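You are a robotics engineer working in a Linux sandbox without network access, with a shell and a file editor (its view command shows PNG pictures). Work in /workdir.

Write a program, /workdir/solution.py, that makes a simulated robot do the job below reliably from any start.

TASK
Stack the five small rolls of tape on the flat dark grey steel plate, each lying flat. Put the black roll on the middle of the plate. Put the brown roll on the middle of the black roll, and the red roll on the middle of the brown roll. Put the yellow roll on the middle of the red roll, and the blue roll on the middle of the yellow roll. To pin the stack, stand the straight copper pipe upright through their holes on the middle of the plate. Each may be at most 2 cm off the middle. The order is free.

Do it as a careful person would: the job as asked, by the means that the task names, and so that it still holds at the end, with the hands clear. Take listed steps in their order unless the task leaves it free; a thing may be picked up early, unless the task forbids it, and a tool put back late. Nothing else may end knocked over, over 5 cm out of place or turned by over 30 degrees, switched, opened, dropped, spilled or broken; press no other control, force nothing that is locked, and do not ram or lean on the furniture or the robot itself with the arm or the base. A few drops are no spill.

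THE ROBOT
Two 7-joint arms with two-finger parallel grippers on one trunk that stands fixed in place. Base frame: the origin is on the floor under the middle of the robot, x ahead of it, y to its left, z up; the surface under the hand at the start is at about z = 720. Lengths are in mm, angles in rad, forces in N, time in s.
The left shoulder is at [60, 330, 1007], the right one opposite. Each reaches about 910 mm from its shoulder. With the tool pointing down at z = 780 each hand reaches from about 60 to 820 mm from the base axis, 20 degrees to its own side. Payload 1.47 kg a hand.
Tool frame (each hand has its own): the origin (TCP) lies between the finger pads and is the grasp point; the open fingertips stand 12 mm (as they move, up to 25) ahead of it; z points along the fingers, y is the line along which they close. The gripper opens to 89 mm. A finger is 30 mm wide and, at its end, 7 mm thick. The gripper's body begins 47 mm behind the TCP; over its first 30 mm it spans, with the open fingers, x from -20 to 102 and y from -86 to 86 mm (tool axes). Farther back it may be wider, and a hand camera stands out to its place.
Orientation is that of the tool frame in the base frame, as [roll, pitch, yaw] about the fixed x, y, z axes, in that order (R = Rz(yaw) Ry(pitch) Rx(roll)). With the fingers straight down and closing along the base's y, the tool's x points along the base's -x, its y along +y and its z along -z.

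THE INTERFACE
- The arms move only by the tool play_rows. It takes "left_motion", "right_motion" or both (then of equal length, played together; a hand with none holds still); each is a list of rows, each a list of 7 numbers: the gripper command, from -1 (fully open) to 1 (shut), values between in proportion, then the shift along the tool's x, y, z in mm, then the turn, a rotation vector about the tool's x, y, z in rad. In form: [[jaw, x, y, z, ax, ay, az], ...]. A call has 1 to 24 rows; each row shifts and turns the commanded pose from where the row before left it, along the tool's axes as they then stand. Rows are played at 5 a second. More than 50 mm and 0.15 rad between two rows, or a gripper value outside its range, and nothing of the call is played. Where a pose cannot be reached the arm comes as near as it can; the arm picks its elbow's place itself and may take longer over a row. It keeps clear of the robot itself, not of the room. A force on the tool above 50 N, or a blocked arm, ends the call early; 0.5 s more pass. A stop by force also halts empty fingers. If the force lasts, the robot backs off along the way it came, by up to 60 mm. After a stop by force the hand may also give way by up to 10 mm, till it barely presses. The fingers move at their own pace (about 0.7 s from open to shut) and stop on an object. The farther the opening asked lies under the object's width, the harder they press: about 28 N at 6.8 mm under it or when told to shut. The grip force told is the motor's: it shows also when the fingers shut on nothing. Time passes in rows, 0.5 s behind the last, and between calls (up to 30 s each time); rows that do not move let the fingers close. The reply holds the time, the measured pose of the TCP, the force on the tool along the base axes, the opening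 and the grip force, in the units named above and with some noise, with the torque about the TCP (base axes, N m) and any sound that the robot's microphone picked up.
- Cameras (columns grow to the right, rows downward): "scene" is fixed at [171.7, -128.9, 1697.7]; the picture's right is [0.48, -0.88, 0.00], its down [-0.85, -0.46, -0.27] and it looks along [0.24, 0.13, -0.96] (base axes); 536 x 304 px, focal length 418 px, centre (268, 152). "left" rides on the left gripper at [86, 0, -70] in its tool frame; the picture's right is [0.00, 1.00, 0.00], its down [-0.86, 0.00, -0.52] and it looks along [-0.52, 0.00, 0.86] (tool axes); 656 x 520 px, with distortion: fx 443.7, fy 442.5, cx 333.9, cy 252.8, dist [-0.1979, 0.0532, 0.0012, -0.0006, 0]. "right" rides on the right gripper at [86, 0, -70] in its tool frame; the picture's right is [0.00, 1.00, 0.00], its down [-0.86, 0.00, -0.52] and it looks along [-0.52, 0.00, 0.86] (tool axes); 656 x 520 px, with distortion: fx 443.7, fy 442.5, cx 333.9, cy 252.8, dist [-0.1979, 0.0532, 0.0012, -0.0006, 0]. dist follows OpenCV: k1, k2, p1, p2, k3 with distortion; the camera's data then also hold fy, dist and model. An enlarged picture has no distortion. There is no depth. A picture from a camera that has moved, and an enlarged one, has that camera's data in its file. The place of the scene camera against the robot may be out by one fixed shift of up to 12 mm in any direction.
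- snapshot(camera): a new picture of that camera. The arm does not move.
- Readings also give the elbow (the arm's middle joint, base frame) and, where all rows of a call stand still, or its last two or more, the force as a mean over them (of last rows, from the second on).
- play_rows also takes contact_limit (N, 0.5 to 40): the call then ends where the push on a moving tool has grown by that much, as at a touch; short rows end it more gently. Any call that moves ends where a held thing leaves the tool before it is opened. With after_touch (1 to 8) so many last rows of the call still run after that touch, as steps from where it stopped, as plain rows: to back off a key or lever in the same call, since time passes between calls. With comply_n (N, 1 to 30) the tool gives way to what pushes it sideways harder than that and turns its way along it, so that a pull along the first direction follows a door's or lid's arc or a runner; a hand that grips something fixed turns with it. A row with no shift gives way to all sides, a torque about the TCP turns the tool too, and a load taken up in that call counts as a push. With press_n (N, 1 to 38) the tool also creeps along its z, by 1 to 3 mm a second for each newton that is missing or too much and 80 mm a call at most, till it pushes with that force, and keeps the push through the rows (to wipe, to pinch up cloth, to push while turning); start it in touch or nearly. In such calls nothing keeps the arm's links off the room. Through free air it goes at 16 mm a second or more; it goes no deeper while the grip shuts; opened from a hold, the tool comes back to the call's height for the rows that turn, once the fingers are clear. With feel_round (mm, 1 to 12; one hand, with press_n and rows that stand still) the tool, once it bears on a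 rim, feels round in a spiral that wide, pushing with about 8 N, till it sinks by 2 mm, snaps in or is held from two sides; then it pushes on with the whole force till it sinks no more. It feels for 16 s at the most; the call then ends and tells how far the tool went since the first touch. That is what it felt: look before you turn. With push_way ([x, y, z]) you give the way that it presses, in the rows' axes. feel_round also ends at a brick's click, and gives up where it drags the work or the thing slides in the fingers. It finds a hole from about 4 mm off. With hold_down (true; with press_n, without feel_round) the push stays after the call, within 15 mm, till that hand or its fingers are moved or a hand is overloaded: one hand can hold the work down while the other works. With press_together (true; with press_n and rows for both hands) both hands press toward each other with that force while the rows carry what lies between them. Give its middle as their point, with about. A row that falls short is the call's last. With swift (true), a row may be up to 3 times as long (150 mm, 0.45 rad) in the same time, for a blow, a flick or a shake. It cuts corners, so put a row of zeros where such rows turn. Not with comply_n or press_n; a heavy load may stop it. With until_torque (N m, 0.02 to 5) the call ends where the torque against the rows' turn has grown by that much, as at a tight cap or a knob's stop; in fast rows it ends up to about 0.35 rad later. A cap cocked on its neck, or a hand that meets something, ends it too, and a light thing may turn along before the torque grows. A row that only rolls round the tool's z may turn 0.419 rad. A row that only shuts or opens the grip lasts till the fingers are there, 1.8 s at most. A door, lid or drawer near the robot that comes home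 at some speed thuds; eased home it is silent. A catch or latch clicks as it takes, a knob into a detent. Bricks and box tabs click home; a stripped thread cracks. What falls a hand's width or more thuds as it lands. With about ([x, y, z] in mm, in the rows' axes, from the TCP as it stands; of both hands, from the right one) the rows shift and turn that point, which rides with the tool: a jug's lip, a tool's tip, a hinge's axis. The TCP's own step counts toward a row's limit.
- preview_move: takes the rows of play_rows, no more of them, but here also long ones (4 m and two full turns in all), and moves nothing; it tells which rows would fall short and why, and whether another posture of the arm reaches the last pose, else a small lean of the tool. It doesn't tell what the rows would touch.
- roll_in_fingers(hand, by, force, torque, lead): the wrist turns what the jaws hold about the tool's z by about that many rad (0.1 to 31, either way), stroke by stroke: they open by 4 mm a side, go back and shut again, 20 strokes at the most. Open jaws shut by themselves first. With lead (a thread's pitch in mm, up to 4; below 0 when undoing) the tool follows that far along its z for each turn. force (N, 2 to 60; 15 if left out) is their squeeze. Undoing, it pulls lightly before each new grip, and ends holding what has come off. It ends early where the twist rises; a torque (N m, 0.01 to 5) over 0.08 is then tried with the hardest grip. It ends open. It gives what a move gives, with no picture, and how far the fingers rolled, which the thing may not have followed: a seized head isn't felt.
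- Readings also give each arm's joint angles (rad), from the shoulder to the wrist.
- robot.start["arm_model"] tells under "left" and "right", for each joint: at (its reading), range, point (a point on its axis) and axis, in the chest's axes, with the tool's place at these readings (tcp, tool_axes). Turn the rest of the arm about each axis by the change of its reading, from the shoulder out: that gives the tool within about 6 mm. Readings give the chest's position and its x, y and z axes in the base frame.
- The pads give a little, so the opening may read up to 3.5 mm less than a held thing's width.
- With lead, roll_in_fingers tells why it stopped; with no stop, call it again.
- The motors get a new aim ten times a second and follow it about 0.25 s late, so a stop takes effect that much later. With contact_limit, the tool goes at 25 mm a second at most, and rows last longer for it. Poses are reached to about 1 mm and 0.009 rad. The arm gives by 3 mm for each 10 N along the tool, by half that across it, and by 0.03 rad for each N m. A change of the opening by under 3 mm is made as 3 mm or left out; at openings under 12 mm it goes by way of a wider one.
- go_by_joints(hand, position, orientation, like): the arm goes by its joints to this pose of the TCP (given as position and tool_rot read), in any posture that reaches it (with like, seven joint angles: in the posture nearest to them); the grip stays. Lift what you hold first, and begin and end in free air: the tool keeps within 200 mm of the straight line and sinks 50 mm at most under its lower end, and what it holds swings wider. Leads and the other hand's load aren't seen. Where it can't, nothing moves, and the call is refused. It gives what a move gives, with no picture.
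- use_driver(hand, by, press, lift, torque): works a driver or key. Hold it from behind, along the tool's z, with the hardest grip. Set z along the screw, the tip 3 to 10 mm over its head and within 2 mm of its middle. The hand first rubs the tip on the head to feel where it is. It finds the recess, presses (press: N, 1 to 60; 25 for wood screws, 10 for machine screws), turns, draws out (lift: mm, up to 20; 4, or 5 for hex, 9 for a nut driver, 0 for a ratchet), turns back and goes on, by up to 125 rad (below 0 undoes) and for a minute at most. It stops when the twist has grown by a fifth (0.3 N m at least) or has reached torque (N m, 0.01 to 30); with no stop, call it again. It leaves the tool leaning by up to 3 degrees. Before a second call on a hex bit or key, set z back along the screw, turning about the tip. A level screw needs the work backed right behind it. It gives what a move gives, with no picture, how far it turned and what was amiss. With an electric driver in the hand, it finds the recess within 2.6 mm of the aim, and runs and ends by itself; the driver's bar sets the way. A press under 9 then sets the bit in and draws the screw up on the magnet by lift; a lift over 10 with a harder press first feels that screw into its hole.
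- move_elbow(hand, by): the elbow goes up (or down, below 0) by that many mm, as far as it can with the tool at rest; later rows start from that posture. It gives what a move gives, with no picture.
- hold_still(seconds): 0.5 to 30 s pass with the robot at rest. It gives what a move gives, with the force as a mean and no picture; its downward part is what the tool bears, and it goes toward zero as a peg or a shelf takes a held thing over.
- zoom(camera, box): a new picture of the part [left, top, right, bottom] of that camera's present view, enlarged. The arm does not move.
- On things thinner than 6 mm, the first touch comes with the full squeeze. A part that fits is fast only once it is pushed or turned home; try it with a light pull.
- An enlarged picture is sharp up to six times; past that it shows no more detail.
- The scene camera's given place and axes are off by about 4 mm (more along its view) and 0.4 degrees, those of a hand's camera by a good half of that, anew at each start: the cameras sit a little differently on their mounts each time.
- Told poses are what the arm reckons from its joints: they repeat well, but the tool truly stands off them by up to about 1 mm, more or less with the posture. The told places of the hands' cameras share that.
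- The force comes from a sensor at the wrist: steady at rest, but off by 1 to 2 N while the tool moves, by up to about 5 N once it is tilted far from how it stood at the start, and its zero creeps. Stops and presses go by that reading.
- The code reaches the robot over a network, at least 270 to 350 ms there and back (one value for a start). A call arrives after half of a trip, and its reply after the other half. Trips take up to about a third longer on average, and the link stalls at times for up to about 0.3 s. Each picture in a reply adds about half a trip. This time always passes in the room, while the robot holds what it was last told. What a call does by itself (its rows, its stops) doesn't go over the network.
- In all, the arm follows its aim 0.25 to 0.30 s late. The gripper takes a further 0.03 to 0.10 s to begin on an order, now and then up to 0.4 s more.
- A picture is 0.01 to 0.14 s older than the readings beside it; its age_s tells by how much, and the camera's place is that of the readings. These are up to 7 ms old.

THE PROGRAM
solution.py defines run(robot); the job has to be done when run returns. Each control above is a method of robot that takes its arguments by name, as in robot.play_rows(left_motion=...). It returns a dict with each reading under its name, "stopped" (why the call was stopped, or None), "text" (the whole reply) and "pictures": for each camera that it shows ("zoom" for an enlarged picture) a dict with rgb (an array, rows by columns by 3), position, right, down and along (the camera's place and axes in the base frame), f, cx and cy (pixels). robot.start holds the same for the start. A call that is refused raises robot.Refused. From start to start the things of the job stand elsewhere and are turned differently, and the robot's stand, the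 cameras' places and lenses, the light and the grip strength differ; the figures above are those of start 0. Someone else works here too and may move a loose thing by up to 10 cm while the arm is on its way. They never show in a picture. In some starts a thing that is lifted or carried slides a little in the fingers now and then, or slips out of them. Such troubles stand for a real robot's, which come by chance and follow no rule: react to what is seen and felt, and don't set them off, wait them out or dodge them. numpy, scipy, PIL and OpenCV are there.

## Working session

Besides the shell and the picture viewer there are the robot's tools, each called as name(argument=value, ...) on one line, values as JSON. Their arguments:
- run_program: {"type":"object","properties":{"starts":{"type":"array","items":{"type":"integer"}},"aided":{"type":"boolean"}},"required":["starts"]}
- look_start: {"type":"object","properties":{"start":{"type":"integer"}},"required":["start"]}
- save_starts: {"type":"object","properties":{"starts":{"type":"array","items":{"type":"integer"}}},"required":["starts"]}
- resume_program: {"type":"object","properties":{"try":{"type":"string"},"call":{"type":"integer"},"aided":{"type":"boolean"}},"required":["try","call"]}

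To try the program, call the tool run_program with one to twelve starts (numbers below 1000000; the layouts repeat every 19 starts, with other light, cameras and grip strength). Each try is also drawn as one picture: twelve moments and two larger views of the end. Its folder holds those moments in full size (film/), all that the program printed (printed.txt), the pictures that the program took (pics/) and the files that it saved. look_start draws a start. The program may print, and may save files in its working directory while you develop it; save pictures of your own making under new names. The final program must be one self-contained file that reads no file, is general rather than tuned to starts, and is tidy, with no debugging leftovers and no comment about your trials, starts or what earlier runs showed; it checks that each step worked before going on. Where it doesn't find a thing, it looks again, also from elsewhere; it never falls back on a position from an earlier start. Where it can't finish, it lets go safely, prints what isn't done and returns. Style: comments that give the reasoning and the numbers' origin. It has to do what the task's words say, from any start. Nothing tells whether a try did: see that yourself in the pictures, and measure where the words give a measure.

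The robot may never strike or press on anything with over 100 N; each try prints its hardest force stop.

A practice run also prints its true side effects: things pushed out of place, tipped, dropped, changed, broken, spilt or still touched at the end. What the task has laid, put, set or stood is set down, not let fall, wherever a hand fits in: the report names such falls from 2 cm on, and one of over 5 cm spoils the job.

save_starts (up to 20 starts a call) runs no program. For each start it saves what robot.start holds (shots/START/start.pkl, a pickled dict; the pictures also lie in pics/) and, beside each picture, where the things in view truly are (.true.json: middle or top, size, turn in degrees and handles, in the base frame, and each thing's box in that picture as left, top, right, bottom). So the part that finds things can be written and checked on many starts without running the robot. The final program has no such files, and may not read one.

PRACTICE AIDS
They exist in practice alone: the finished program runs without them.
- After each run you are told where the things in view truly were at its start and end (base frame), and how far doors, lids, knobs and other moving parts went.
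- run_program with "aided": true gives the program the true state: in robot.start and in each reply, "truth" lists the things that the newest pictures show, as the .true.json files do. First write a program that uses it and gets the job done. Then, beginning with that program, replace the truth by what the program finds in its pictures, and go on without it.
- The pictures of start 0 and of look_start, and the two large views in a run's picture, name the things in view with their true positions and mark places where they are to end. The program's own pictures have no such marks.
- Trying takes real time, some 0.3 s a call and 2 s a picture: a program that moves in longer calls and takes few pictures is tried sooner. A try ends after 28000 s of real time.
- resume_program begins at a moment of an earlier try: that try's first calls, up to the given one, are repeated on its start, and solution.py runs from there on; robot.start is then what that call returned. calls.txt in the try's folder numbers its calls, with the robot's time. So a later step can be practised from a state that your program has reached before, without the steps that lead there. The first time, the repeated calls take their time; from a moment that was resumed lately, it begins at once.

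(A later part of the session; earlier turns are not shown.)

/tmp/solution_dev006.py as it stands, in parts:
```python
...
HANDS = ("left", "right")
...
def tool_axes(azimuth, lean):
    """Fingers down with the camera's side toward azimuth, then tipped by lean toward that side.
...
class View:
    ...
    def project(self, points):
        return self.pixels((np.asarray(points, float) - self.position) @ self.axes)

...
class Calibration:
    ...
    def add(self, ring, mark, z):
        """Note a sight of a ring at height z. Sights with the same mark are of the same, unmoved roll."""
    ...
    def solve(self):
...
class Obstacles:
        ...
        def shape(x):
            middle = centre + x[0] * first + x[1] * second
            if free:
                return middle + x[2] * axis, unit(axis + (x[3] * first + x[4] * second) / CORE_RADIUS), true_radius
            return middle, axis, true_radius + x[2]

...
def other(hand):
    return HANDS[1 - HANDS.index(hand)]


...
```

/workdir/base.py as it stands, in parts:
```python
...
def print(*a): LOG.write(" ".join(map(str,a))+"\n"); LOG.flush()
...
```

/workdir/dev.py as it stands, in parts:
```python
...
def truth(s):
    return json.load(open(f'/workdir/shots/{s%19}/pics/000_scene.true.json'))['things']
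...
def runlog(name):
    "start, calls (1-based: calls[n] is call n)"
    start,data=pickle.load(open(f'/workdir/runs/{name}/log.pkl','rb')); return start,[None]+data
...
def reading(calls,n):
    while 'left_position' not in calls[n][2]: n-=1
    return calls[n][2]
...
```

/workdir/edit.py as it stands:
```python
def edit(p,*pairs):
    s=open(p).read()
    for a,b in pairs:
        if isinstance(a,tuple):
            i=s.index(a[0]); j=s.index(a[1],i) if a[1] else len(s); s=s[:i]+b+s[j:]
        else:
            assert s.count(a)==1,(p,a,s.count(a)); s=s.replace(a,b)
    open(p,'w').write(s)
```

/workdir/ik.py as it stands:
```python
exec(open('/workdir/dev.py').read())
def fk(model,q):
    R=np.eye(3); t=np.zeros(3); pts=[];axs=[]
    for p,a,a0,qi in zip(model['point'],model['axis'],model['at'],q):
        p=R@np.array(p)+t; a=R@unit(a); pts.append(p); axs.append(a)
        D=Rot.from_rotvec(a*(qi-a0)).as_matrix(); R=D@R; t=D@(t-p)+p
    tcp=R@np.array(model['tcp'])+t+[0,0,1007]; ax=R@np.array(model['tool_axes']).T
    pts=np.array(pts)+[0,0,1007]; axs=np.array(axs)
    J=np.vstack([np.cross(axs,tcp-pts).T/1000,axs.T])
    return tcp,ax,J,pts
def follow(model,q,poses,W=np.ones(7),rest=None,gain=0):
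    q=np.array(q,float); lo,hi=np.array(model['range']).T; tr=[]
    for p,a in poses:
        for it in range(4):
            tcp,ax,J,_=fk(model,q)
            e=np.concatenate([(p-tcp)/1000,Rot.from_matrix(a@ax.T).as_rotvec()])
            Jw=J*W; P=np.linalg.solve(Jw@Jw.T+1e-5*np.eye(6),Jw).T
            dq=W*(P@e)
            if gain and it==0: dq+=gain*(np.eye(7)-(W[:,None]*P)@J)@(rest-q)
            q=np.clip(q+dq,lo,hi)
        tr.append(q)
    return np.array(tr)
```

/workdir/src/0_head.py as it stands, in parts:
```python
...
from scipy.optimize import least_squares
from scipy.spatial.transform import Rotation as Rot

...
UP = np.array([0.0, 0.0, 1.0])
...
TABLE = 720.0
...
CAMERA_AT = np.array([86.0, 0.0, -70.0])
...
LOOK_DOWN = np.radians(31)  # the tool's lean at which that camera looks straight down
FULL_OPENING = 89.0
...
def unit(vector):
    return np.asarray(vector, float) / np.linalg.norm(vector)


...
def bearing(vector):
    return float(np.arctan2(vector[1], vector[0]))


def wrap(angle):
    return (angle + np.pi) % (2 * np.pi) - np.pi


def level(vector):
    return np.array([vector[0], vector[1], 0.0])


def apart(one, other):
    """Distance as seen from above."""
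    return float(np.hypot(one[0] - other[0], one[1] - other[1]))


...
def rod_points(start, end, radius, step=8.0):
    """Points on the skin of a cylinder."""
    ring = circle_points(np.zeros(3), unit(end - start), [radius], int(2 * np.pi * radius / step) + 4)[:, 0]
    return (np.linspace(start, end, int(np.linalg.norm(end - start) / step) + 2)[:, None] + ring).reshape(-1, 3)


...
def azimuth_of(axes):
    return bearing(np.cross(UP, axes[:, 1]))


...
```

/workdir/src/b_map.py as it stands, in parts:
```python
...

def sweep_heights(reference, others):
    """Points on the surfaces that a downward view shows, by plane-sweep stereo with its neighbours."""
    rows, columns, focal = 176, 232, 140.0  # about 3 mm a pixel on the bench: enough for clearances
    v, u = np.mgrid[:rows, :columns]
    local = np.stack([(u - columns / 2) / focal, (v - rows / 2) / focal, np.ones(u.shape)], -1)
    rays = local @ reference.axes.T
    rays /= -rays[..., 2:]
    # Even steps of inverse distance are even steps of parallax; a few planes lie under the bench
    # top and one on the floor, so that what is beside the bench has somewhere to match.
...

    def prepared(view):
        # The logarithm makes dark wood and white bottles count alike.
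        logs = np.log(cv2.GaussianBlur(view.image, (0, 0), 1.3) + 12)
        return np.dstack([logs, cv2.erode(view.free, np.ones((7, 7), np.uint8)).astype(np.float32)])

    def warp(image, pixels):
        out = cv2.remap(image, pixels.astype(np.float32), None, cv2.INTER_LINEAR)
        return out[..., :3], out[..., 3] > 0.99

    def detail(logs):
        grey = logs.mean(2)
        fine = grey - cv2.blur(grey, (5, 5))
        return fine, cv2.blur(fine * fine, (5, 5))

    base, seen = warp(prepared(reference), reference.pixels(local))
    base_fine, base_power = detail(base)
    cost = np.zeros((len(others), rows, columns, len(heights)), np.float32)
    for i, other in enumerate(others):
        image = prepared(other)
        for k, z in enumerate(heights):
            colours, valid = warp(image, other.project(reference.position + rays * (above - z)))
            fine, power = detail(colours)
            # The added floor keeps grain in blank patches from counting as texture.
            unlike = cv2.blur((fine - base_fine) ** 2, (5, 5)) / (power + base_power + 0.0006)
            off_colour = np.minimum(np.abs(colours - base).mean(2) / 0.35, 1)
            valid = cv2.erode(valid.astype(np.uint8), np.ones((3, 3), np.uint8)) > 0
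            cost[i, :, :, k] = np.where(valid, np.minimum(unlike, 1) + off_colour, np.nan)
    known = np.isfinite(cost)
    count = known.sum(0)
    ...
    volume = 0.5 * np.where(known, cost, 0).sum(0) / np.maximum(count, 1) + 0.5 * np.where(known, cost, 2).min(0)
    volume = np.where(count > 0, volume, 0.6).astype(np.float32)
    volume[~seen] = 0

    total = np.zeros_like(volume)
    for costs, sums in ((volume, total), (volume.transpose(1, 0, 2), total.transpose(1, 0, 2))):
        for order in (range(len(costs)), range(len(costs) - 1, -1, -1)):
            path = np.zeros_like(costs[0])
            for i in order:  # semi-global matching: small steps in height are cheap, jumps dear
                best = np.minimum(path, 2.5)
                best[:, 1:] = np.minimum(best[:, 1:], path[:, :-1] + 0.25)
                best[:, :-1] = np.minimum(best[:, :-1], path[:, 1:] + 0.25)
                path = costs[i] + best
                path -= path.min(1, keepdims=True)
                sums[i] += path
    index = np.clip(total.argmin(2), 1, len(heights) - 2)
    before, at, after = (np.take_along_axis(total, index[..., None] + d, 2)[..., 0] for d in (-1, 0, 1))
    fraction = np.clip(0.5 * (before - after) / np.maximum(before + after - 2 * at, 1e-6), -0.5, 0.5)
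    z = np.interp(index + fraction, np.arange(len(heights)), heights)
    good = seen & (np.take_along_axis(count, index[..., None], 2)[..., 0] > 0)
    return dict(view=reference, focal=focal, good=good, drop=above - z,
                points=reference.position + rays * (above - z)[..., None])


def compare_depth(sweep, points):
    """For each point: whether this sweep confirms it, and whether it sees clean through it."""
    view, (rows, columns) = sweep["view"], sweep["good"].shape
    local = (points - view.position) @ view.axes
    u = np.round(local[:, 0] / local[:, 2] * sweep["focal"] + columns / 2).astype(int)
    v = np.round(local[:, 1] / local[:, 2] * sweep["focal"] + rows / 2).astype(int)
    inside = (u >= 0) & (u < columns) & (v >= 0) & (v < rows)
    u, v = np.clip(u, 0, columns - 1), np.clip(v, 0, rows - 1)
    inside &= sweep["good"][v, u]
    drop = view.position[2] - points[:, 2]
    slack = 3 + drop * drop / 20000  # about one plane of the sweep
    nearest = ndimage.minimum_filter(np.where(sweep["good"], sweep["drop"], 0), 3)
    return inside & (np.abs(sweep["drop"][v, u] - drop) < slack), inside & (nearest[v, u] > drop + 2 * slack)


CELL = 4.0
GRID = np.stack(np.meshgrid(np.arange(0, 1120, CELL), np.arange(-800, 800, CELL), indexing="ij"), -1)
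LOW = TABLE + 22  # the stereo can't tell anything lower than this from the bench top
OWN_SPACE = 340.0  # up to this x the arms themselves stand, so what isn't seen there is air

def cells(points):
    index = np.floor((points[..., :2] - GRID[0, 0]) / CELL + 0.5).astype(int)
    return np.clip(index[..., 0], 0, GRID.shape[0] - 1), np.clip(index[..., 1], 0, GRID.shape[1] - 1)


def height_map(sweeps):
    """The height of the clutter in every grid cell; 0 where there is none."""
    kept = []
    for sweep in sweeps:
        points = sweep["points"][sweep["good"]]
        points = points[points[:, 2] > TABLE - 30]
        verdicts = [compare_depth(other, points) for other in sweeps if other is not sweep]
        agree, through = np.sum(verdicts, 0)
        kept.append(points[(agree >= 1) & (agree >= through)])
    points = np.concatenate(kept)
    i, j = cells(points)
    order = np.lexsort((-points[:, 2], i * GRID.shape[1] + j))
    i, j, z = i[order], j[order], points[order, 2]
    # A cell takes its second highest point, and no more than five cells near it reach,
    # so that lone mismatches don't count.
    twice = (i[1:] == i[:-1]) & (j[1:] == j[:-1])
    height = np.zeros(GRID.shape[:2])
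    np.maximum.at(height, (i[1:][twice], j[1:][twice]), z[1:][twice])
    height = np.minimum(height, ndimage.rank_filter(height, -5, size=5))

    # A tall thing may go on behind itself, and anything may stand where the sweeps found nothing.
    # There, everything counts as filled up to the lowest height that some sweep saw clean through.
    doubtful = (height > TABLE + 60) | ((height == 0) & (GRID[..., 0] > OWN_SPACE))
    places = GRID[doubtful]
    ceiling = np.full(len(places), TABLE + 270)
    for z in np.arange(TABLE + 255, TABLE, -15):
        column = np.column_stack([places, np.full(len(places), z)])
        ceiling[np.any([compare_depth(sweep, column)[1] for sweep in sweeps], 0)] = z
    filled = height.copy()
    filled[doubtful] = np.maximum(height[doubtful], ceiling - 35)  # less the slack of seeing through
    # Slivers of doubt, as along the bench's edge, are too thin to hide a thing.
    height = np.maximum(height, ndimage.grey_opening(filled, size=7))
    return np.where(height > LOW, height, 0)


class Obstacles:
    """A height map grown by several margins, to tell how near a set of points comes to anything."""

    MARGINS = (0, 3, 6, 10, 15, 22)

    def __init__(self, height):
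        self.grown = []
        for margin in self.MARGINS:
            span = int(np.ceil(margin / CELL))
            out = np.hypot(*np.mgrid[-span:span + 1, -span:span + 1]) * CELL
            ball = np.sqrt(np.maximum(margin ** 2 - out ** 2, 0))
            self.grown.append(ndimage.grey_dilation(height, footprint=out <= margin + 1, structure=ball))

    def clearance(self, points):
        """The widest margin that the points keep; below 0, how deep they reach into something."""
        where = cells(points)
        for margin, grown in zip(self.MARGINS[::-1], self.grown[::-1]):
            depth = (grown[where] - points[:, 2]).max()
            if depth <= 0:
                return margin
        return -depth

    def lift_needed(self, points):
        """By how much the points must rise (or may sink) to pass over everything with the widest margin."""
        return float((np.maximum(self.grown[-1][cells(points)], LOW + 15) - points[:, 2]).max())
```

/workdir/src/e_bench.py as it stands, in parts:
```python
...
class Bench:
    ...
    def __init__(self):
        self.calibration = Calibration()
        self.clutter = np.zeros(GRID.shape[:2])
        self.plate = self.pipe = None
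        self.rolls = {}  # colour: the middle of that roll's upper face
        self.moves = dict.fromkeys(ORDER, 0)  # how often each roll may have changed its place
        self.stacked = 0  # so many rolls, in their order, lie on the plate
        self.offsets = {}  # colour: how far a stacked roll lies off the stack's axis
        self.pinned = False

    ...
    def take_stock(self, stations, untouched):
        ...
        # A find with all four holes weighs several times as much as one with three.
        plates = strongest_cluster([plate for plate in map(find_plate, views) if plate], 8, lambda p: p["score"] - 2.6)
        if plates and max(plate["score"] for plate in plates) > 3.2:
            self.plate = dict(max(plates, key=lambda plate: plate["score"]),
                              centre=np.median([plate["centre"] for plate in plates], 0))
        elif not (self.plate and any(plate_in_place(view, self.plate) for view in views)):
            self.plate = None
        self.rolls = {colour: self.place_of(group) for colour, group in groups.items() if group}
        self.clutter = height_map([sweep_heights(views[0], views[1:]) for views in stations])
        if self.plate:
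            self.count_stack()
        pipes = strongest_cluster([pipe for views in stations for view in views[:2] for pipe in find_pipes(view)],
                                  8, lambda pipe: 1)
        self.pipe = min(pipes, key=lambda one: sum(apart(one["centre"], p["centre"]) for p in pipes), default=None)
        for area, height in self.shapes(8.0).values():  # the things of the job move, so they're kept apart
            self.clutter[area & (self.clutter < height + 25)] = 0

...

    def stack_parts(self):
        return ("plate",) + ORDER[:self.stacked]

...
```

View /workdir/pics/p12.png

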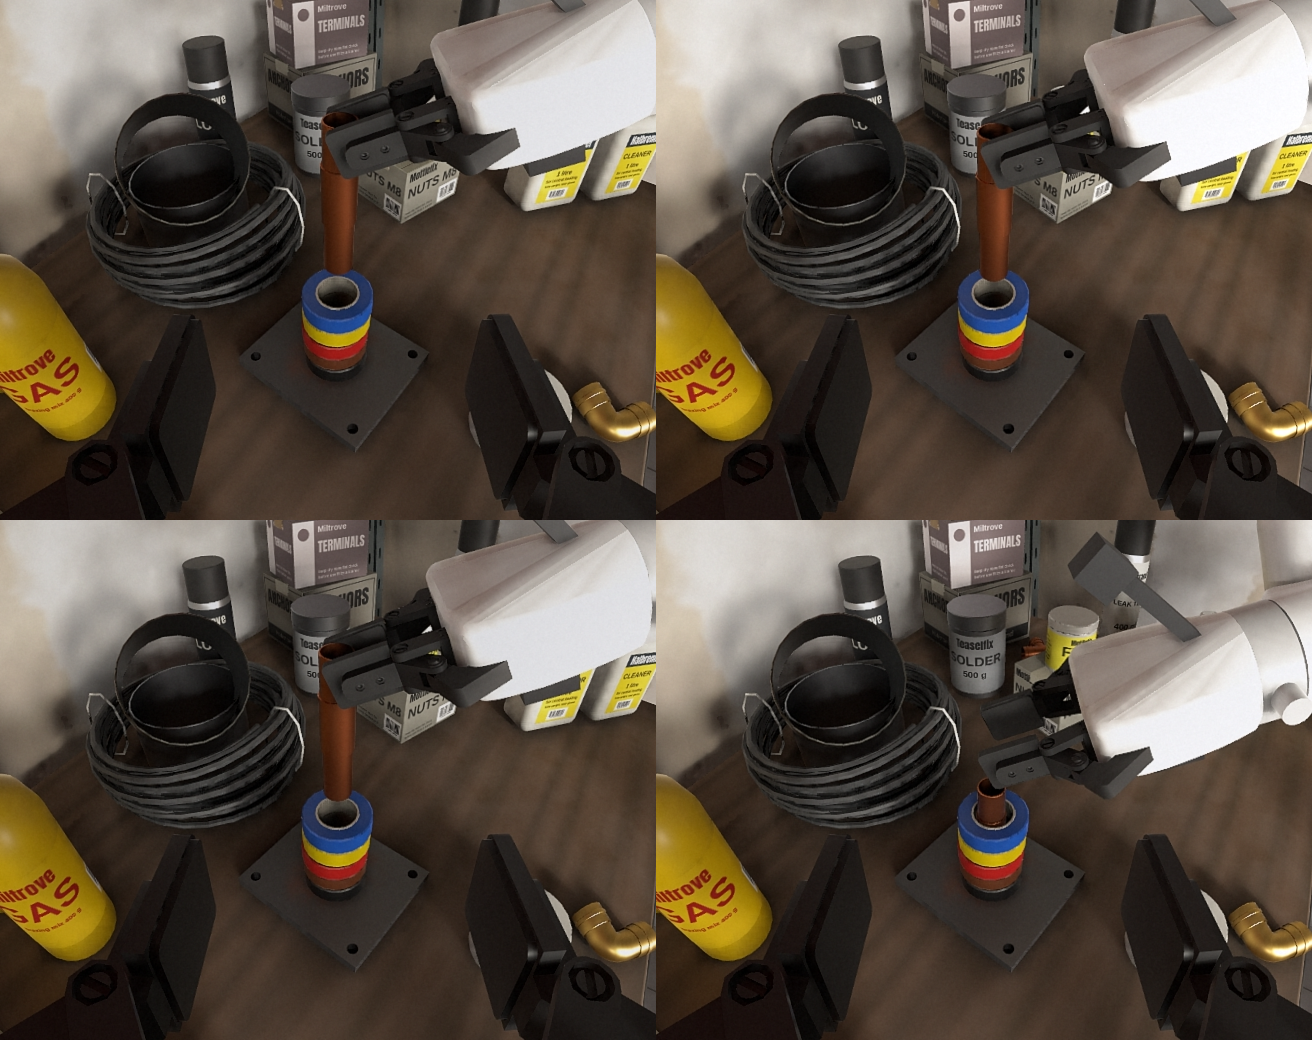

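```bash
cd /workdir && cat > /tmp/a.py <<'E'
exec(open('/workdir/ik.py').read())
for s in range(19):
    st=pickle.load(open(f'shots/{s}/start.pkl','rb'))
    print(s,*[(st[h+'_position'],np.round(st[h+'_tool_rot'],1).tolist(),np.round(st[h+'_joint angles'],1).tolist()) for h in HANDS])
for h in HANDS:
    m=st['arm_model'][h]; y=330 if h=='left' else -330
    for x,z,l in ((440,1060,31),(460,1060,20),(480,1050,10)):
        print(h,follow(m,[0,-0.6,0,2.5,0,0.8,0],[(np.array([x,y,z]),tool_axes(0,np.radians(l)))]*3)[-1].round(2))
print(st['arm_model']['right'])
E
python3 /tmp/a.py; cat t_plan.py
```

```text
0 ([562.5, 180.3, 938.1], [-3.1, 0.0, 3.1], [0.0, 0.2, 0.3, 1.9, -0.1, 1.1, -2.8]) ([457.8, -356.1, 1018.7], [-3.1, 0.0, 3.1], [1.2, -0.6, -1.0, 2.1, -0.5, 1.4, -2.8])
1 ([608.9, 181.4, 941.5], [-3.1, -0.0, 3.1], [-0.5, 0.5, 0.9, 1.6, -0.4, 1.2, -2.6]) ([413.2, -208.1, 1024.9], [3.1, 0.0, 3.1], [1.4, -0.6, -0.8, 2.2, -0.4, 1.4, -2.4])
2 ([449.3, 112.7, 1023.1], [3.1, 0.0, 3.1], [0.5, -0.1, -0.0, 2.0, -0.0, 1.2, -2.6]) ([580.6, -315.4, 917.9], [3.1, 0.0, -3.1], [-1.1, 0.6, 1.3, 1.9, -0.6, 1.2, -2.7])
3 ([455.1, 84.0, 1003.2], [3.1, 0.0, 3.1], [0.5, -0.0, 0.1, 2.0, 0.0, 1.2, -2.6]) ([309.8, -642.9, 933.8], [-3.1, 0.0, 3.1], [-0.5, -0.2, -0.4, 2.3, -0.1, 1.0, 2.3])
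4 ([502.6, 88.6, 959.7], [-3.1, 0.0, 3.1], [0.2, 0.1, 0.3, 1.9, -0.0, 1.1, -2.6]) ([504.7, -293.9, 1017.6], [3.1, 0.0, 3.1], [1.3, -0.3, -1.1, 2.0, -0.2, 1.3, -2.9])
5 ([548.8, 197.5, 948.3], [-3.1, 0.0, -3.1], [2.2, -0.6, -1.7, 1.9, -0.6, 1.2, -2.4]) ([561.4, -247.1, 929.7], [3.1, 0.0, 3.1], [-1.0, 0.6, 1.4, 1.9, -0.6, 1.2, -2.6])
6 ([572.3, 253.6, 950.0], [-3.1, 0.0, 3.1], [2.1, -0.6, -1.7, 1.8, -0.6, 1.2, -2.6]) ([498.6, -197.2, 957.5], [3.1, -0.0, 3.1], [0.2, -0.0, 0.1, 2.1, 0.0, 1.1, -2.8])
7 ([500.6, 178.6, 974.8], [-3.1, -0.0, -3.1], [0.3, -0.0, 0.1, 2.0, 0.0, 1.1, -2.8]) ([476.4, -251.7, 945.7], [-3.1, 0.0, -3.1], [1.5, -0.4, -1.2, 2.2, -0.5, 1.1, -2.6])
8 ([447.0, 119.6, 1024.1], [3.1, 0.0, -3.1], [0.7, -0.1, -0.2, 2.0, -0.0, 1.3, -2.6]) ([536.1, -326.8, 926.2], [-3.1, 0.0, -3.1], [1.8, -0.8, -1.5, 2.0, -0.8, 1.3, -2.5])
9 ([457.8, 64.9, 1020.9], [-3.1, 0.0, 3.1], [0.5, -0.0, 0.1, 1.9, 0.0, 1.3, -2.6]) ([501.3, -252.3, 998.2], [-3.1, 0.0, -3.1], [1.3, -0.2, -1.1, 2.0, -0.2, 1.2, -2.8])
10 ([453.7, 94.3, 983.7], [-3.1, 0.0, -3.1], [0.5, -0.0, 0.1, 2.0, 0.0, 1.1, -2.6]) ([427.7, -305.3, 1009.1], [-3.1, 0.0, -3.1], [1.2, -0.6, -0.9, 2.3, -0.5, 1.4, -2.6])
11 ([464.7, 160.7, 963.8], [-3.1, 0.0, -3.1], [0.6, -0.1, -0.2, 2.2, -0.0, 1.1, -2.7]) ([419.4, -196.1, 1028.1], [3.1, 0.0, -3.1], [1.4, -0.5, -0.8, 2.2, -0.4, 1.4, -2.4])
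12 ([504.8, 160.8, 922.7], [-3.1, 0.0, 3.1], [0.1, 0.1, 0.3, 2.1, -0.0, 1.0, -2.8]) ([416.3, -202.6, 1028.0], [-3.1, 0.0, -3.1], [1.4, -0.5, -0.8, 2.2, -0.4, 1.4, -2.4])
13 ([493.5, 109.5, 966.0], [-3.1, 0.0, 3.1], [0.3, 0.1, 0.2, 2.0, -0.0, 1.1, -2.7]) ([550.0, -327.6, 976.2], [-3.1, 0.0, 3.1], [1.8, -0.6, -1.5, 1.9, -0.7, 1.3, -2.6])
14 ([607.3, 241.9, 987.8], [-3.1, 0.0, -3.1], [-0.5, 0.4, 0.8, 1.6, -0.3, 1.3, -2.8]) ([582.1, -320.5, 981.1], [3.1, 0.0, 3.1], [2.0, -0.8, -1.6, 1.7, -0.8, 1.5, -2.6])
15 ([443.2, 132.3, 1023.2], [-3.1, -0.0, -3.1], [0.8, -0.2, -0.3, 2.1, -0.0, 1.2, -2.6]) ([491.2, -256.0, 992.0], [3.1, 0.0, 3.1], [1.4, -0.3, -1.1, 2.1, -0.3, 1.2, -2.8])
16 ([446.5, 120.5, 1007.6], [-3.1, -0.0, 3.1], [0.7, -0.1, -0.2, 2.1, -0.0, 1.2, -2.6]) ([504.0, -290.0, 988.4], [-3.1, 0.0, 3.1], [1.5, -0.3, -1.2, 2.1, -0.3, 1.2, -2.8])
17 ([566.9, 216.5, 972.8], [-3.1, 0.0, 3.1], [2.2, -0.7, -1.6, 1.8, -0.7, 1.4, -2.4]) ([418.5, -198.2, 1022.9], [3.1, 0.0, 3.1], [1.4, -0.5, -0.9, 2.2, -0.4, 1.3, -2.4])
18 ([449.7, 110.9, 979.1], [-3.1, 0.0, -3.1], [0.5, -0.1, 0.0, 2.1, 0.0, 1.1, -2.6]) ([556.3, -272.9, 924.5], [-3.1, 0.0, 3.1], [2.0, -0.8, -1.6, 1.9, -0.8, 1.3, -2.5])
left [ 0.   -0.75 -0.    2.62  0.    0.74 -0.  ]
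left [ 0.   -0.54 -0.    2.39  0.    0.94 -0.  ]
left [ 0.   -0.34 -0.    2.19  0.    1.11 -0.  ]
right [ 0.   -0.76 -0.    2.62 -0.    0.74 -0.  ]
right [-0.   -0.54 -0.    2.39 -0.    0.94 -0.  ]
right [-0.   -0.34 -0.    2.19 -0.    1.11 -0.  ]
{'at': [2.01062, -0.76393, -1.60675, 1.94185, -0.80704, 1.2816, -2.46109], 'range': [[-3.05433, 3.05433], [-2.02458, 2.05949], [-3.05433, 3.05433], [-0.05236, 3.15905], [-3.05433, 3.05433], [-1.65806, 3.10669], [-3.05433, 3.05433]], 'point': [[60.0, -330.0, 0.0], [60.0, -330.0, 0.0], [146.3, -513.4, 211.6], [194.3, -492.3, 210.3], [496.9, -320.2, 164.1], [496.9, -320.2, 164.1], [556.2, -272.5, 67.1]], 'axis': [[0.0, 0.0, 1.0], [-0.9048, -0.4258, 0.0], [0.2945, -0.6259, 0.7222], [-0.2747, 0.6683, 0.6913], [0.7462, 0.6016, -0.2851], [-0.6279, 0.7783, -0.0014], [0.001, -0.001, -1.0]], 'slides': [False, False, False, False, False, False, False], 'tcp': [556.3, -272.7, -82.7], 'tool_axes': [[-1.0, 0.0016, -0.001], [0.0016, 1.0, -0.001], [0.001, -0.001, -1.0]]}
exec(open('dev.py').read())
exec(open('devtail.py').read().split("def _log")[0].replace('open("dbg.txt", "w")','None'))
class R:
    Refused=Exception
for s in map(int,sys.argv[1:]):
    R.start=pickle.load(open(f'shots/{s}/start.pkl','rb')); job=Job(R); V=survey(s); b=job.bench
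    t0=time.time(); b.take_stock([V[h][k:k+3] for h in HANDS for k in range(0,12,3)],True)
    print(s,round(time.time()-t0),_f(b.rolls),_f(b.plate),_f(b.pipe))
    for c in ORDER:
        t0=time.time(); h,lean,a,a2=job.plan_roll(c,b.stack_top()); ob=b.obstacles(c)
        print('  ',c,h,np.degrees([lean,a,a2]).round(),'room',ob.clearance(job.arms.skin(h,*roll_grasp(b.rolls[c],a,lean),hand_points(75))),round(time.time()-t0,1))
        b.rolls[c]=b.stack_top()+18*UP; b.offsets[c]=np.zeros(3); b.stacked+=1
    t0=time.time(); print('  ',_f(job.plan_pipe()),round(time.time()-t0,1))
```

```bash
cd /workdir && cp -r src src_006 && cat > /tmp/e.py <<'E'
exec(open('/workdir/edit.py').read())
edit('src/b_map.py',
 (('def sweep_heights','    def prepared'),'''def sweep_depths(reference, others):
    """Points on the surfaces that a view shows, by plane-sweep stereo with its neighbours."""
    rows, columns, focal = 176, 232, 140.0  # about 3 mm a pixel on the bench: enough for clearances
    v, u = np.mgrid[:rows, :columns]
    local = np.stack([(u - columns / 2) / focal, (v - rows / 2) / focal, np.ones(u.shape)], -1)
    rays = local @ reference.axes.T
    # Even steps of inverse distance are even steps of parallax. Seen from the survey's height, the
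    # planes run from the floor to over the tallest can.
    depths = 1 / np.linspace(1 / 1130, 1 / 135, 84)

'''),
 ('columns, len(heights)), np.float32)','columns, len(depths)), np.float32)'),
 ('''for k, z in enumerate(heights):
            colours, valid = warp(image, other.project(reference.position + rays * (above - z)))''',
  '''for k, depth in enumerate(depths):
            colours, valid = warp(image, other.project(reference.position + rays * depth))'''),
 ('small steps in height are cheap','small steps in depth are cheap'),
 ('1, len(heights) - 2)','1, len(depths) - 2)'),
 ('    z = np.interp(index + fraction, np.arange(len(heights)), heights)','    depth = np.interp(index + fraction, np.arange(len(depths)), depths)'),
 (('    return dict(view=reference','\n\ndef compare_depth'),'''    return dict(view=reference, focal=focal, good=good, depth=depth,
                points=reference.position + rays * depth[..., None])
'''),
 (('    drop = view.position[2] - points','\n\nCELL'),'''    depth = local[:, 2]
    slack = 3 + depth * depth / 20000  # about one plane of the sweep
    nearest = ndimage.minimum_filter(np.where(sweep["good"], sweep["depth"], 0), 3)
    return inside & (np.abs(sweep["depth"][v, u] - depth) < slack), inside & (nearest[v, u] > depth + 2 * slack)


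def confirmed_points(sweeps, floor):
    """The points over a floor that another sweep confirms, and that no more sweeps see through than confirm."""
    kept = []
    for sweep in sweeps:
        points = sweep["points"][sweep["good"]]
        points = points[points[:, 2] > floor]
        agree, through = np.sum([compare_depth(other, points) for other in sweeps if other is not sweep], 0)
        kept.append(points[(agree >= 1) & (agree >= through)])
    return np.concatenate(kept)
'''),
 (('    kept = []\n    for sweep in sweeps:\n        points = sweep["points"][sweep["good"]]\n        points = points[points[:, 2] > TABLE - 30]','    i, j = cells(points)'),
  '    points = confirmed_points(sweeps, TABLE - 30)\n'),
 ('OWN_SPACE = 340.0','HIGH = TABLE + 270  # nothing that stands on the bench reaches higher\nOWN_SPACE = 340.0'),
 ('''    ceiling = np.full(len(places), TABLE + 270)
    for z in np.arange(TABLE + 255, TABLE, -15):''','''    clear = np.full(len(places), HIGH)
    for z in np.arange(HIGH - 15, TABLE, -15):'''),
 ('        ceiling[np.any(','        clear[np.any('),
 ('height[doubtful], ceiling - 35)','height[doubtful], clear - 35)'),
 (('class Obstacles','        self.grown = []'),'''def ceiling_map(sweeps):
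    """How high the robot may go in every grid cell, under what hangs on the wall behind the bench."""
    points = confirmed_points(sweeps, HIGH + 30)
    crowd = cKDTree(points).query_ball_point(points, 12.0, return_length=True)
    points = points[crowd >= 12]  # a surface this near gives some fifty points in such a ball
    ceiling = np.full(GRID.shape[:2], np.inf)
    np.minimum.at(ceiling, cells(points), points[:, 2])
    # What hangs hides all behind it. The margin of 24 mm is twice the stereo's error at that distance.
    return ndimage.minimum_filter(np.minimum.accumulate(ceiling), 2 * int(24 / CELL) + 1) - 24


class Obstacles:
    """A height map grown by several margins, to tell how near a set of points comes to anything."""

    MARGINS = (0, 3, 6, 10, 15, 22)

    def __init__(self, height):
'''))
edit('src/0_head.py',('from scipy.spatial.transform','from scipy.spatial import cKDTree\nfrom scipy.spatial.transform'))
edit('src/e_bench.py',('sweep_heights(','sweep_depths('),
 ('        self.plate = self.pipe = None\n','        self.ceiling = None\n        self.plate = self.pipe = None\n'),
 ('    def stack_parts(self):','''    def headroom(self, points):
        """By how much the points may rise under what hangs over the bench."""
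        return float((self.ceiling[cells(points)] - points[:, 2]).min())

    def stack_parts(self):'''))
E
python3 /tmp/e.py
cat > src/d_arms.py <<'E'
# ------------------------------------------------------------------------------------ moving the arms

class Arms:
    """The robot's calls in terms of poses (position, tool axes) in the base frame."""

    # From the arm model: the wrist lies 247 mm behind the TCP and 76 mm off the tool's axis,
    # and at most 649 mm from the shoulder. The last 15 mm are left unused.
    FLANGE, WRIST_OFFSET, STRETCH = 247.0, 76.0, 634.0
    # The joints when parked: the whole arm in one upright plane, so that none is near an end.
    HOME = np.array([0.0, -0.75, 0.0, 2.62, 0.0, 0.74, 0.0])

    def __init__(self, robot):
        self.robot, self.reading = robot, robot.start
        self.chest, self.model = np.array(robot.start["chest position"]), robot.start["arm_model"]
        self.shoulder = {hand: self.chest + self.model[hand]["point"][0] for hand in HANDS}
        self.aim = {hand: self.pose(hand) for hand in HANDS}
        self.opening = {hand: FULL_OPENING for hand in HANDS}

    def pose(self, hand):
        return (np.array(self.reading[hand + "_position"], float),
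                Rot.from_euler("xyz", self.reading[hand + "_tool_rot"]).as_matrix())

    def width(self, hand):
        return self.reading[hand + "_gripper_width"]

    def joints(self, hand):
        return np.array(self.reading[hand + "_joint angles"])

    def parking(self, hand):
        """High over the bench's front edge; a change of posture may sink 50 mm from there."""
        return np.array([440.0, self.shoulder[hand][1], HIGH + 70]), tool_axes(0.0, LOOK_DOWN)

    # -- the arm's shape

    def outward(self, hand, position):
        return bearing(position - self.shoulder[hand])

    def wrist(self, hand, position, axes):
        flange = position - self.FLANGE * axes[:, 2]
        back = self.shoulder[hand] - flange
        return flange + self.WRIST_OFFSET * unit(back - (back @ axes[:, 2]) * axes[:, 2])

    def reaches(self, hand, position, axes):
        wrist = self.wrist(hand, position, axes)
        # Nearer than 170 mm to the shoulder the arm folds onto itself; between the shoulders is the trunk.
        trunk = wrist[0] < self.shoulder[hand][0] + 110 and abs(wrist[1]) < abs(self.shoulder[hand][1])
        return 170 < np.linalg.norm(wrist - self.shoulder[hand]) < self.STRETCH and not trunk

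    def skin(self, hand, position, axes, shape):
        """Points on a shape that rides with the tool, and on the forearm; the elbow stands above that line."""
        wrist = self.wrist(hand, position, axes)
        back = unit(self.shoulder[hand] - wrist)
        return np.concatenate([position + shape @ axes.T, rod_points(wrist - 45 * back, wrist + 250 * back, 52, 20)])

    def bones(self, hand, position, axes):
        """The middle line of the hand and the arm, to keep the two arms apart."""
        flange = position - self.FLANGE * axes[:, 2]
        return np.concatenate([np.linspace(position, flange, 9), [position + axes @ CAMERA_AT],
                               np.linspace(self.wrist(hand, position, axes), self.shoulder[hand], 14)])

    def kinematics(self, hand, joints):
        """The tool's position and axes, and each joint's point and axis, at these joint angles."""
        model = self.model[hand]
        points, hinges = np.array(model["point"]), np.array(model["axis"])
        turn, shift = np.eye(3), self.chest
        for k, step in enumerate(Rot.from_rotvec(hinges * (joints - model["at"])[:, None]).as_matrix()):
            pivot = turn @ points[k] + shift
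            turn = turn @ step
            shift = pivot - turn @ points[k]
            points[k], hinges[k] = pivot, turn @ hinges[k]
        return turn @ model["tcp"] + shift, turn @ np.transpose(model["tool_axes"]), points, hinges

    def joint_room(self, hand, path):
        """How far the joints stay from their ends along a path that begins at the parking place.

        The arm follows its rows with the least joint motion, so its posture can be foretold."""
        joints, room = self.HOME, np.inf
        low, high = np.transpose(self.model[hand]["range"])
        # The elbow's own ends are a matter of reach; the shoulder must not let it sink to the clutter.
        low[[1, 3]], high[[1, 3]] = (-1.8, -np.inf), (1.8, np.inf)
        for goal, goal_axes in path:
            for _ in range(2):
                position, axes, points, hinges = self.kinematics(hand, joints)
                error = np.append((goal - position) / 1000, Rot.from_matrix(goal_axes @ axes.T).as_rotvec())
                jacobian = np.vstack([np.cross(hinges, position - points).T / 1000, hinges.T])
                joints = joints + jacobian.T @ np.linalg.solve(jacobian @ jacobian.T + 1e-5 * np.eye(6), error)
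            room = min(room, (joints - low).min(), (high - joints).min())
            if room < 0 or not self.reaches(hand, goal, goal_axes):
                return -1.0
        return room

    # -- motions

    def sweep(self, hand, start, goal):
        """Poses, about a row apart, straight from one pose to another.

        The last joint can't pass the pose in which the camera faces the shoulder, so the tool
        turns the other way round."""
        azimuths, leans = [], []
        for position, axes in (start, goal):
            outward = self.outward(hand, position)
            azimuths.append(outward + wrap(azimuth_of(axes) - outward))
            leans.append(Rot.from_rotvec(-azimuths[-1] * UP) * Rot.from_matrix(axes))
        tip = (leans[0].inv() * leans[1]).as_rotvec()
        count = int(np.ceil(max(np.linalg.norm(goal[0] - start[0]) / 36,
                                np.hypot(azimuths[1] - azimuths[0], np.linalg.norm(tip)) / 0.12, 1))) + 1
        turns = (Rot.from_rotvec(np.outer(np.linspace(*azimuths, count), UP)) * leans[0]
                 * Rot.from_rotvec(np.outer(np.linspace(0, 1, count), tip)))
        return list(zip(np.linspace(start[0], goal[0], count), turns.as_matrix()))

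    def rows(self, hand, path, step):
        """Rows that lead through a path's poses, at most step mm and 0.13 rad each (the limit is 0.15)."""
        jaw = float(np.clip(1 - 2 * self.opening[hand] / FULL_OPENING, -1, 1))
        rows, (position, axes) = [], self.aim[hand]
        for goal, goal_axes in path:
            turn = Rot.from_matrix(axes.T @ goal_axes).as_rotvec()
            count = int(np.ceil(max(np.linalg.norm(goal - position) / step, np.linalg.norm(turn) / 0.13, 1e-3)))
            for k in range(count):
                now = axes @ Rot.from_rotvec(turn * k / count).as_matrix()
                rows.append([jaw, *(now.T @ (goal - position) / count).tolist(), *(turn / count).tolist()])
            position, axes = goal, goal_axes
        return rows

    def play(self, paths, step=40.0, touch=None):
        """Move one or both hands along their paths; with touch (N), stop at a push that strong.

        Returns whether all rows were played and the hands arrived."""
        rows = {hand: self.rows(hand, path, step) for hand, path in paths.items()}
        count = max(map(len, rows.values())) + (0 if touch else 1)  # a row at rest lets the arm settle
        for motion in rows.values():
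            motion += [[motion[0][0]] + [0.0] * 6] * (count - len(motion))
        options = {"contact_limit": touch} if touch else {}
        for first in range(0, count, 24):
            motions = {hand + "_motion": motion[first:first + 24] for hand, motion in rows.items()}
            self.reading = self.robot.play_rows(**motions, **options)
            cut_short = bool(self.reading["stopped"]) or "out of reach" in self.reading["text"]
            if cut_short:
                break
        done = not cut_short
        for hand, path in paths.items():
            (position, axes), (goal, goal_axes) = self.pose(hand), path[-1]
            arrived = np.linalg.norm(position - goal) < 8 and Rot.from_matrix(axes.T @ goal_axes).magnitude() < 0.06
            done = done and arrived
            # Rows go on from the commanded pose; after a stop that is about where the tool stands.
            self.aim[hand] = (goal, goal_axes) if arrived and not cut_short else (position, axes)
        return done

    def shift(self, hand, by, step=40.0, touch=None):
        position, axes = self.aim[hand]
        return self.play({hand: [(position + by, axes)]}, step, touch)

    def trim(self, hand, position, axes):
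        """Go to a pose near by as the readings see it, whatever lies between them and the commanded pose."""
        (aim, aim_axes), (now, now_axes) = self.aim[hand], self.pose(hand)
        return self.play({hand: [(aim + position - now, axes @ now_axes.T @ aim_axes)]}, 20.0)

    def grip(self, hand, opening):
        self.opening[hand] = opening
        self.reading = self.robot.play_rows(**{hand + "_motion": self.rows(hand, [self.aim[hand]], 1.0)})

    def draw_in(self):
        """From wherever the hands start to the parking places, with nothing known of the bench yet.

        Up and toward the shoulder leads away from all that stands or hangs there."""
        paths = {}
        for hand in HANDS:
            (position, axes), parking, joints = self.pose(hand), self.parking(hand), self.joints(hand)
            out = level(position - self.shoulder[hand])
            position = level(self.shoulder[hand]) + unit(out) * min(np.linalg.norm(out), 400) + parking[0][2] * UP
            # Undoing half of the last joint's turn settles which way round the tool has to go.
            axes = Rot.from_rotvec(-self.kinematics(hand, joints)[3][6] * joints[6] / 2).as_matrix() @ axes
            paths[hand] = self.sweep(hand, (position, axes), parking)
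        self.play(paths)

    def straighten(self, hand):
        """Bring a parked arm, whose elbow drifts as it works, back into the posture that plans begin from."""
        if np.abs(self.joints(hand) - self.HOME).max() > 0.15:
            position, axes = self.parking(hand)
            self.reading = self.robot.go_by_joints(hand=hand, position=position.tolist(), like=self.HOME.tolist(),
                                                   orientation=Rot.from_matrix(axes).as_euler("xyz").tolist())
            self.aim[hand] = self.pose(hand)
E
python3 - <<'E'
exec(open('/workdir/dev.py').read())
import re
seen=set()
for name in ('006_start3','006_start9','006_start12'):
    start,calls=runlog(name)
    for nm,k,r in calls[1:]:
        for l in r['text'].split('\n'):
            key=re.sub(r'[-\d.]+','#',l)
            if key not in seen and not re.match(r'(left|right)_|t:|chest',l): seen.add(key); print(name,nm,l[:330])
print([k for k in r])
E
```

```text
006_start3 play_rows left joints allow a turn about the tool's z of: [0.349, -5.585]
006_start3 play_rows right joints allow a turn about the tool's z of: [0.698, -6.283]
006_start3 snapshot taken
006_start3 play_rows stopped in row 10 (right hand): the force on the tool changed by as much as was asked; the commanded pose now lies on the row's line, as far along as the tool got
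006_start3 play_rows stopped in row 10 (left hand): the force on the tool changed by as much as was asked; the commanded pose now lies on the row's line, as far along as the tool got
006_start3 play_rows left hand out of reach, approached as far as the arm can: row 1 (row 1: joint 1 at its end (1 is at the shoulder); short by 10.0 mm and 0.0 rad)
006_start3 go_by_joints stops so far: 1, the hardest at 71 N
006_start3 go_by_joints stopped (left hand): the force on the tool passed its limit at 71 N (the readings are from after the stop); the commanded pose is now the measured one
006_start3 play_rows stopped in row 4 (left hand): the force on the tool passed its limit at 50 N (the readings are from after the stop); the commanded pose is now the measured one
006_start9 play_rows heard: thud
006_start9 play_rows stopped in row 9 (right hand): the held thing left the tool; the commanded pose is now the measured one
006_start9 play_rows right hand out of reach, approached as far as the arm can: row 3 (row 3: joint 7 at its end (1 is at the shoulder); short by 24.0 mm and 0.0 rad)
006_start12 play_rows the right forearm leant on something, up to 18 N
['stopped', 'text', 't', 'left_position', 'left_tool_rot', 'left_contact_force', 'left_wrist_torque', 'left_gripper_width', 'left_grip_force', 'left_joint angles', 'left_elbow', 'right_position', 'right_tool_rot', 'right_contact_force', 'right_wrist_torque', 'right_gripper_width', 'right_grip_force', 'right_joint angles', 'right_elbow', "left joints allow a turn about the tool's z of", "right joints allow a turn about the tool's z of", 'chest position', 'chest axes', 'truth', 'pictures']
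```

```bash
cd /workdir && python3 - <<'E'
exec(open('/workdir/dev.py').read())
for name in ('006_start0','006_start3','006_start9','006_start12','006_start17','006_start18','005_start4','005_start17','005_start9'):
    start,calls=runlog(name)
    class R: pass
    R.start=start; A=Arms(R)
    for n,(nm,k,r) in enumerate(calls[1:],1):
        for l in r['text'].split('\n'):
            if 'leant' in l or 'heard' in l:
                print(name,n,l)
                if 'leant' in l:
                    h='right' if 'right' in l else 'left'
                    p,a,pts,_=A.kinematics(h,np.array(r[h+'_joint angles'])); print(p.round(),r[h+'_position'],pts.round().tolist(),r[h+'_elbow'],A.wrist(h,p,a).round())
for t in truth(12): print(t['name'],t['centre'],t['size'])
E
ls runs/006_start12/film
```

```text
006_start9 130 heard: thud
006_start9 131 heard: thud
006_start12 141 the right forearm leant on something, up to 18 N
[586.  -8. 848.] [586.5, -9.1, 847.4] [[60.0, -330.0, 1007.0], [60.0, -330.0, 1007.0], [260.0, -543.0, 1030.0], [298.0, -508.0, 1018.0], [429.0, -193.0, 937.0], [429.0, -193.0, 937.0], [467.0, -80.0, 904.0]] [298.0, -508.9, 1017.9] [ 367. -143.  870.]
006_start12 142 the right forearm leant on something, up to 21 N
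[586. -10. 967.] [585.7, -10.3, 966.4] [[60.0, -330.0, 1007.0], [60.0, -330.0, 1007.0], [243.0, -548.0, 1076.0], [283.0, -515.0, 1077.0], [424.0, -194.0, 1048.0], [424.0, -194.0, 1048.0], [467.0, -81.0, 1024.0]] [283.1, -514.9, 1076.9] [ 366. -144.  990.]
006_start12 147 the right forearm leant on something, up to 29 N
[589. -10. 852.] [589.1, -9.0, 851.5] [[60.0, -330.0, 1007.0], [60.0, -330.0, 1007.0], [259.0, -544.0, 1029.0], [297.0, -509.0, 1018.0], [432.0, -195.0, 939.0], [432.0, -195.0, 939.0], [471.0, -82.0, 908.0]] [297.1, -509.2, 1017.0] [ 369. -142.  874.]
006_start12 148 the right forearm leant on something, up to 30 N
[587.  -9. 962.] [586.9, -9.2, 961.7] [[60.0, -330.0, 1007.0], [60.0, -330.0, 1007.0], [244.0, -547.0, 1077.0], [284.0, -514.0, 1077.0], [427.0, -195.0, 1043.0], [427.0, -195.0, 1043.0], [469.0, -82.0, 1018.0]] [283.1, -514.0, 1077.8] [ 367. -143.  985.]
00_0s.png
01_19s.png
02_35s.png
03_82s.png
04_102s.png
05_132s.png
06_148s.png
07_176s.png
08_208s.png
09_253s.png
10_299s.png
11_337s.pngTraceback (most recent call last):
  File "<stdin>", line 3, in <module>
  File "<string>", line 17, in runlog
FileNotFoundError: [Errno 2] No such file or directory: '/workdir/runs/005_start4/log.pkl'
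```

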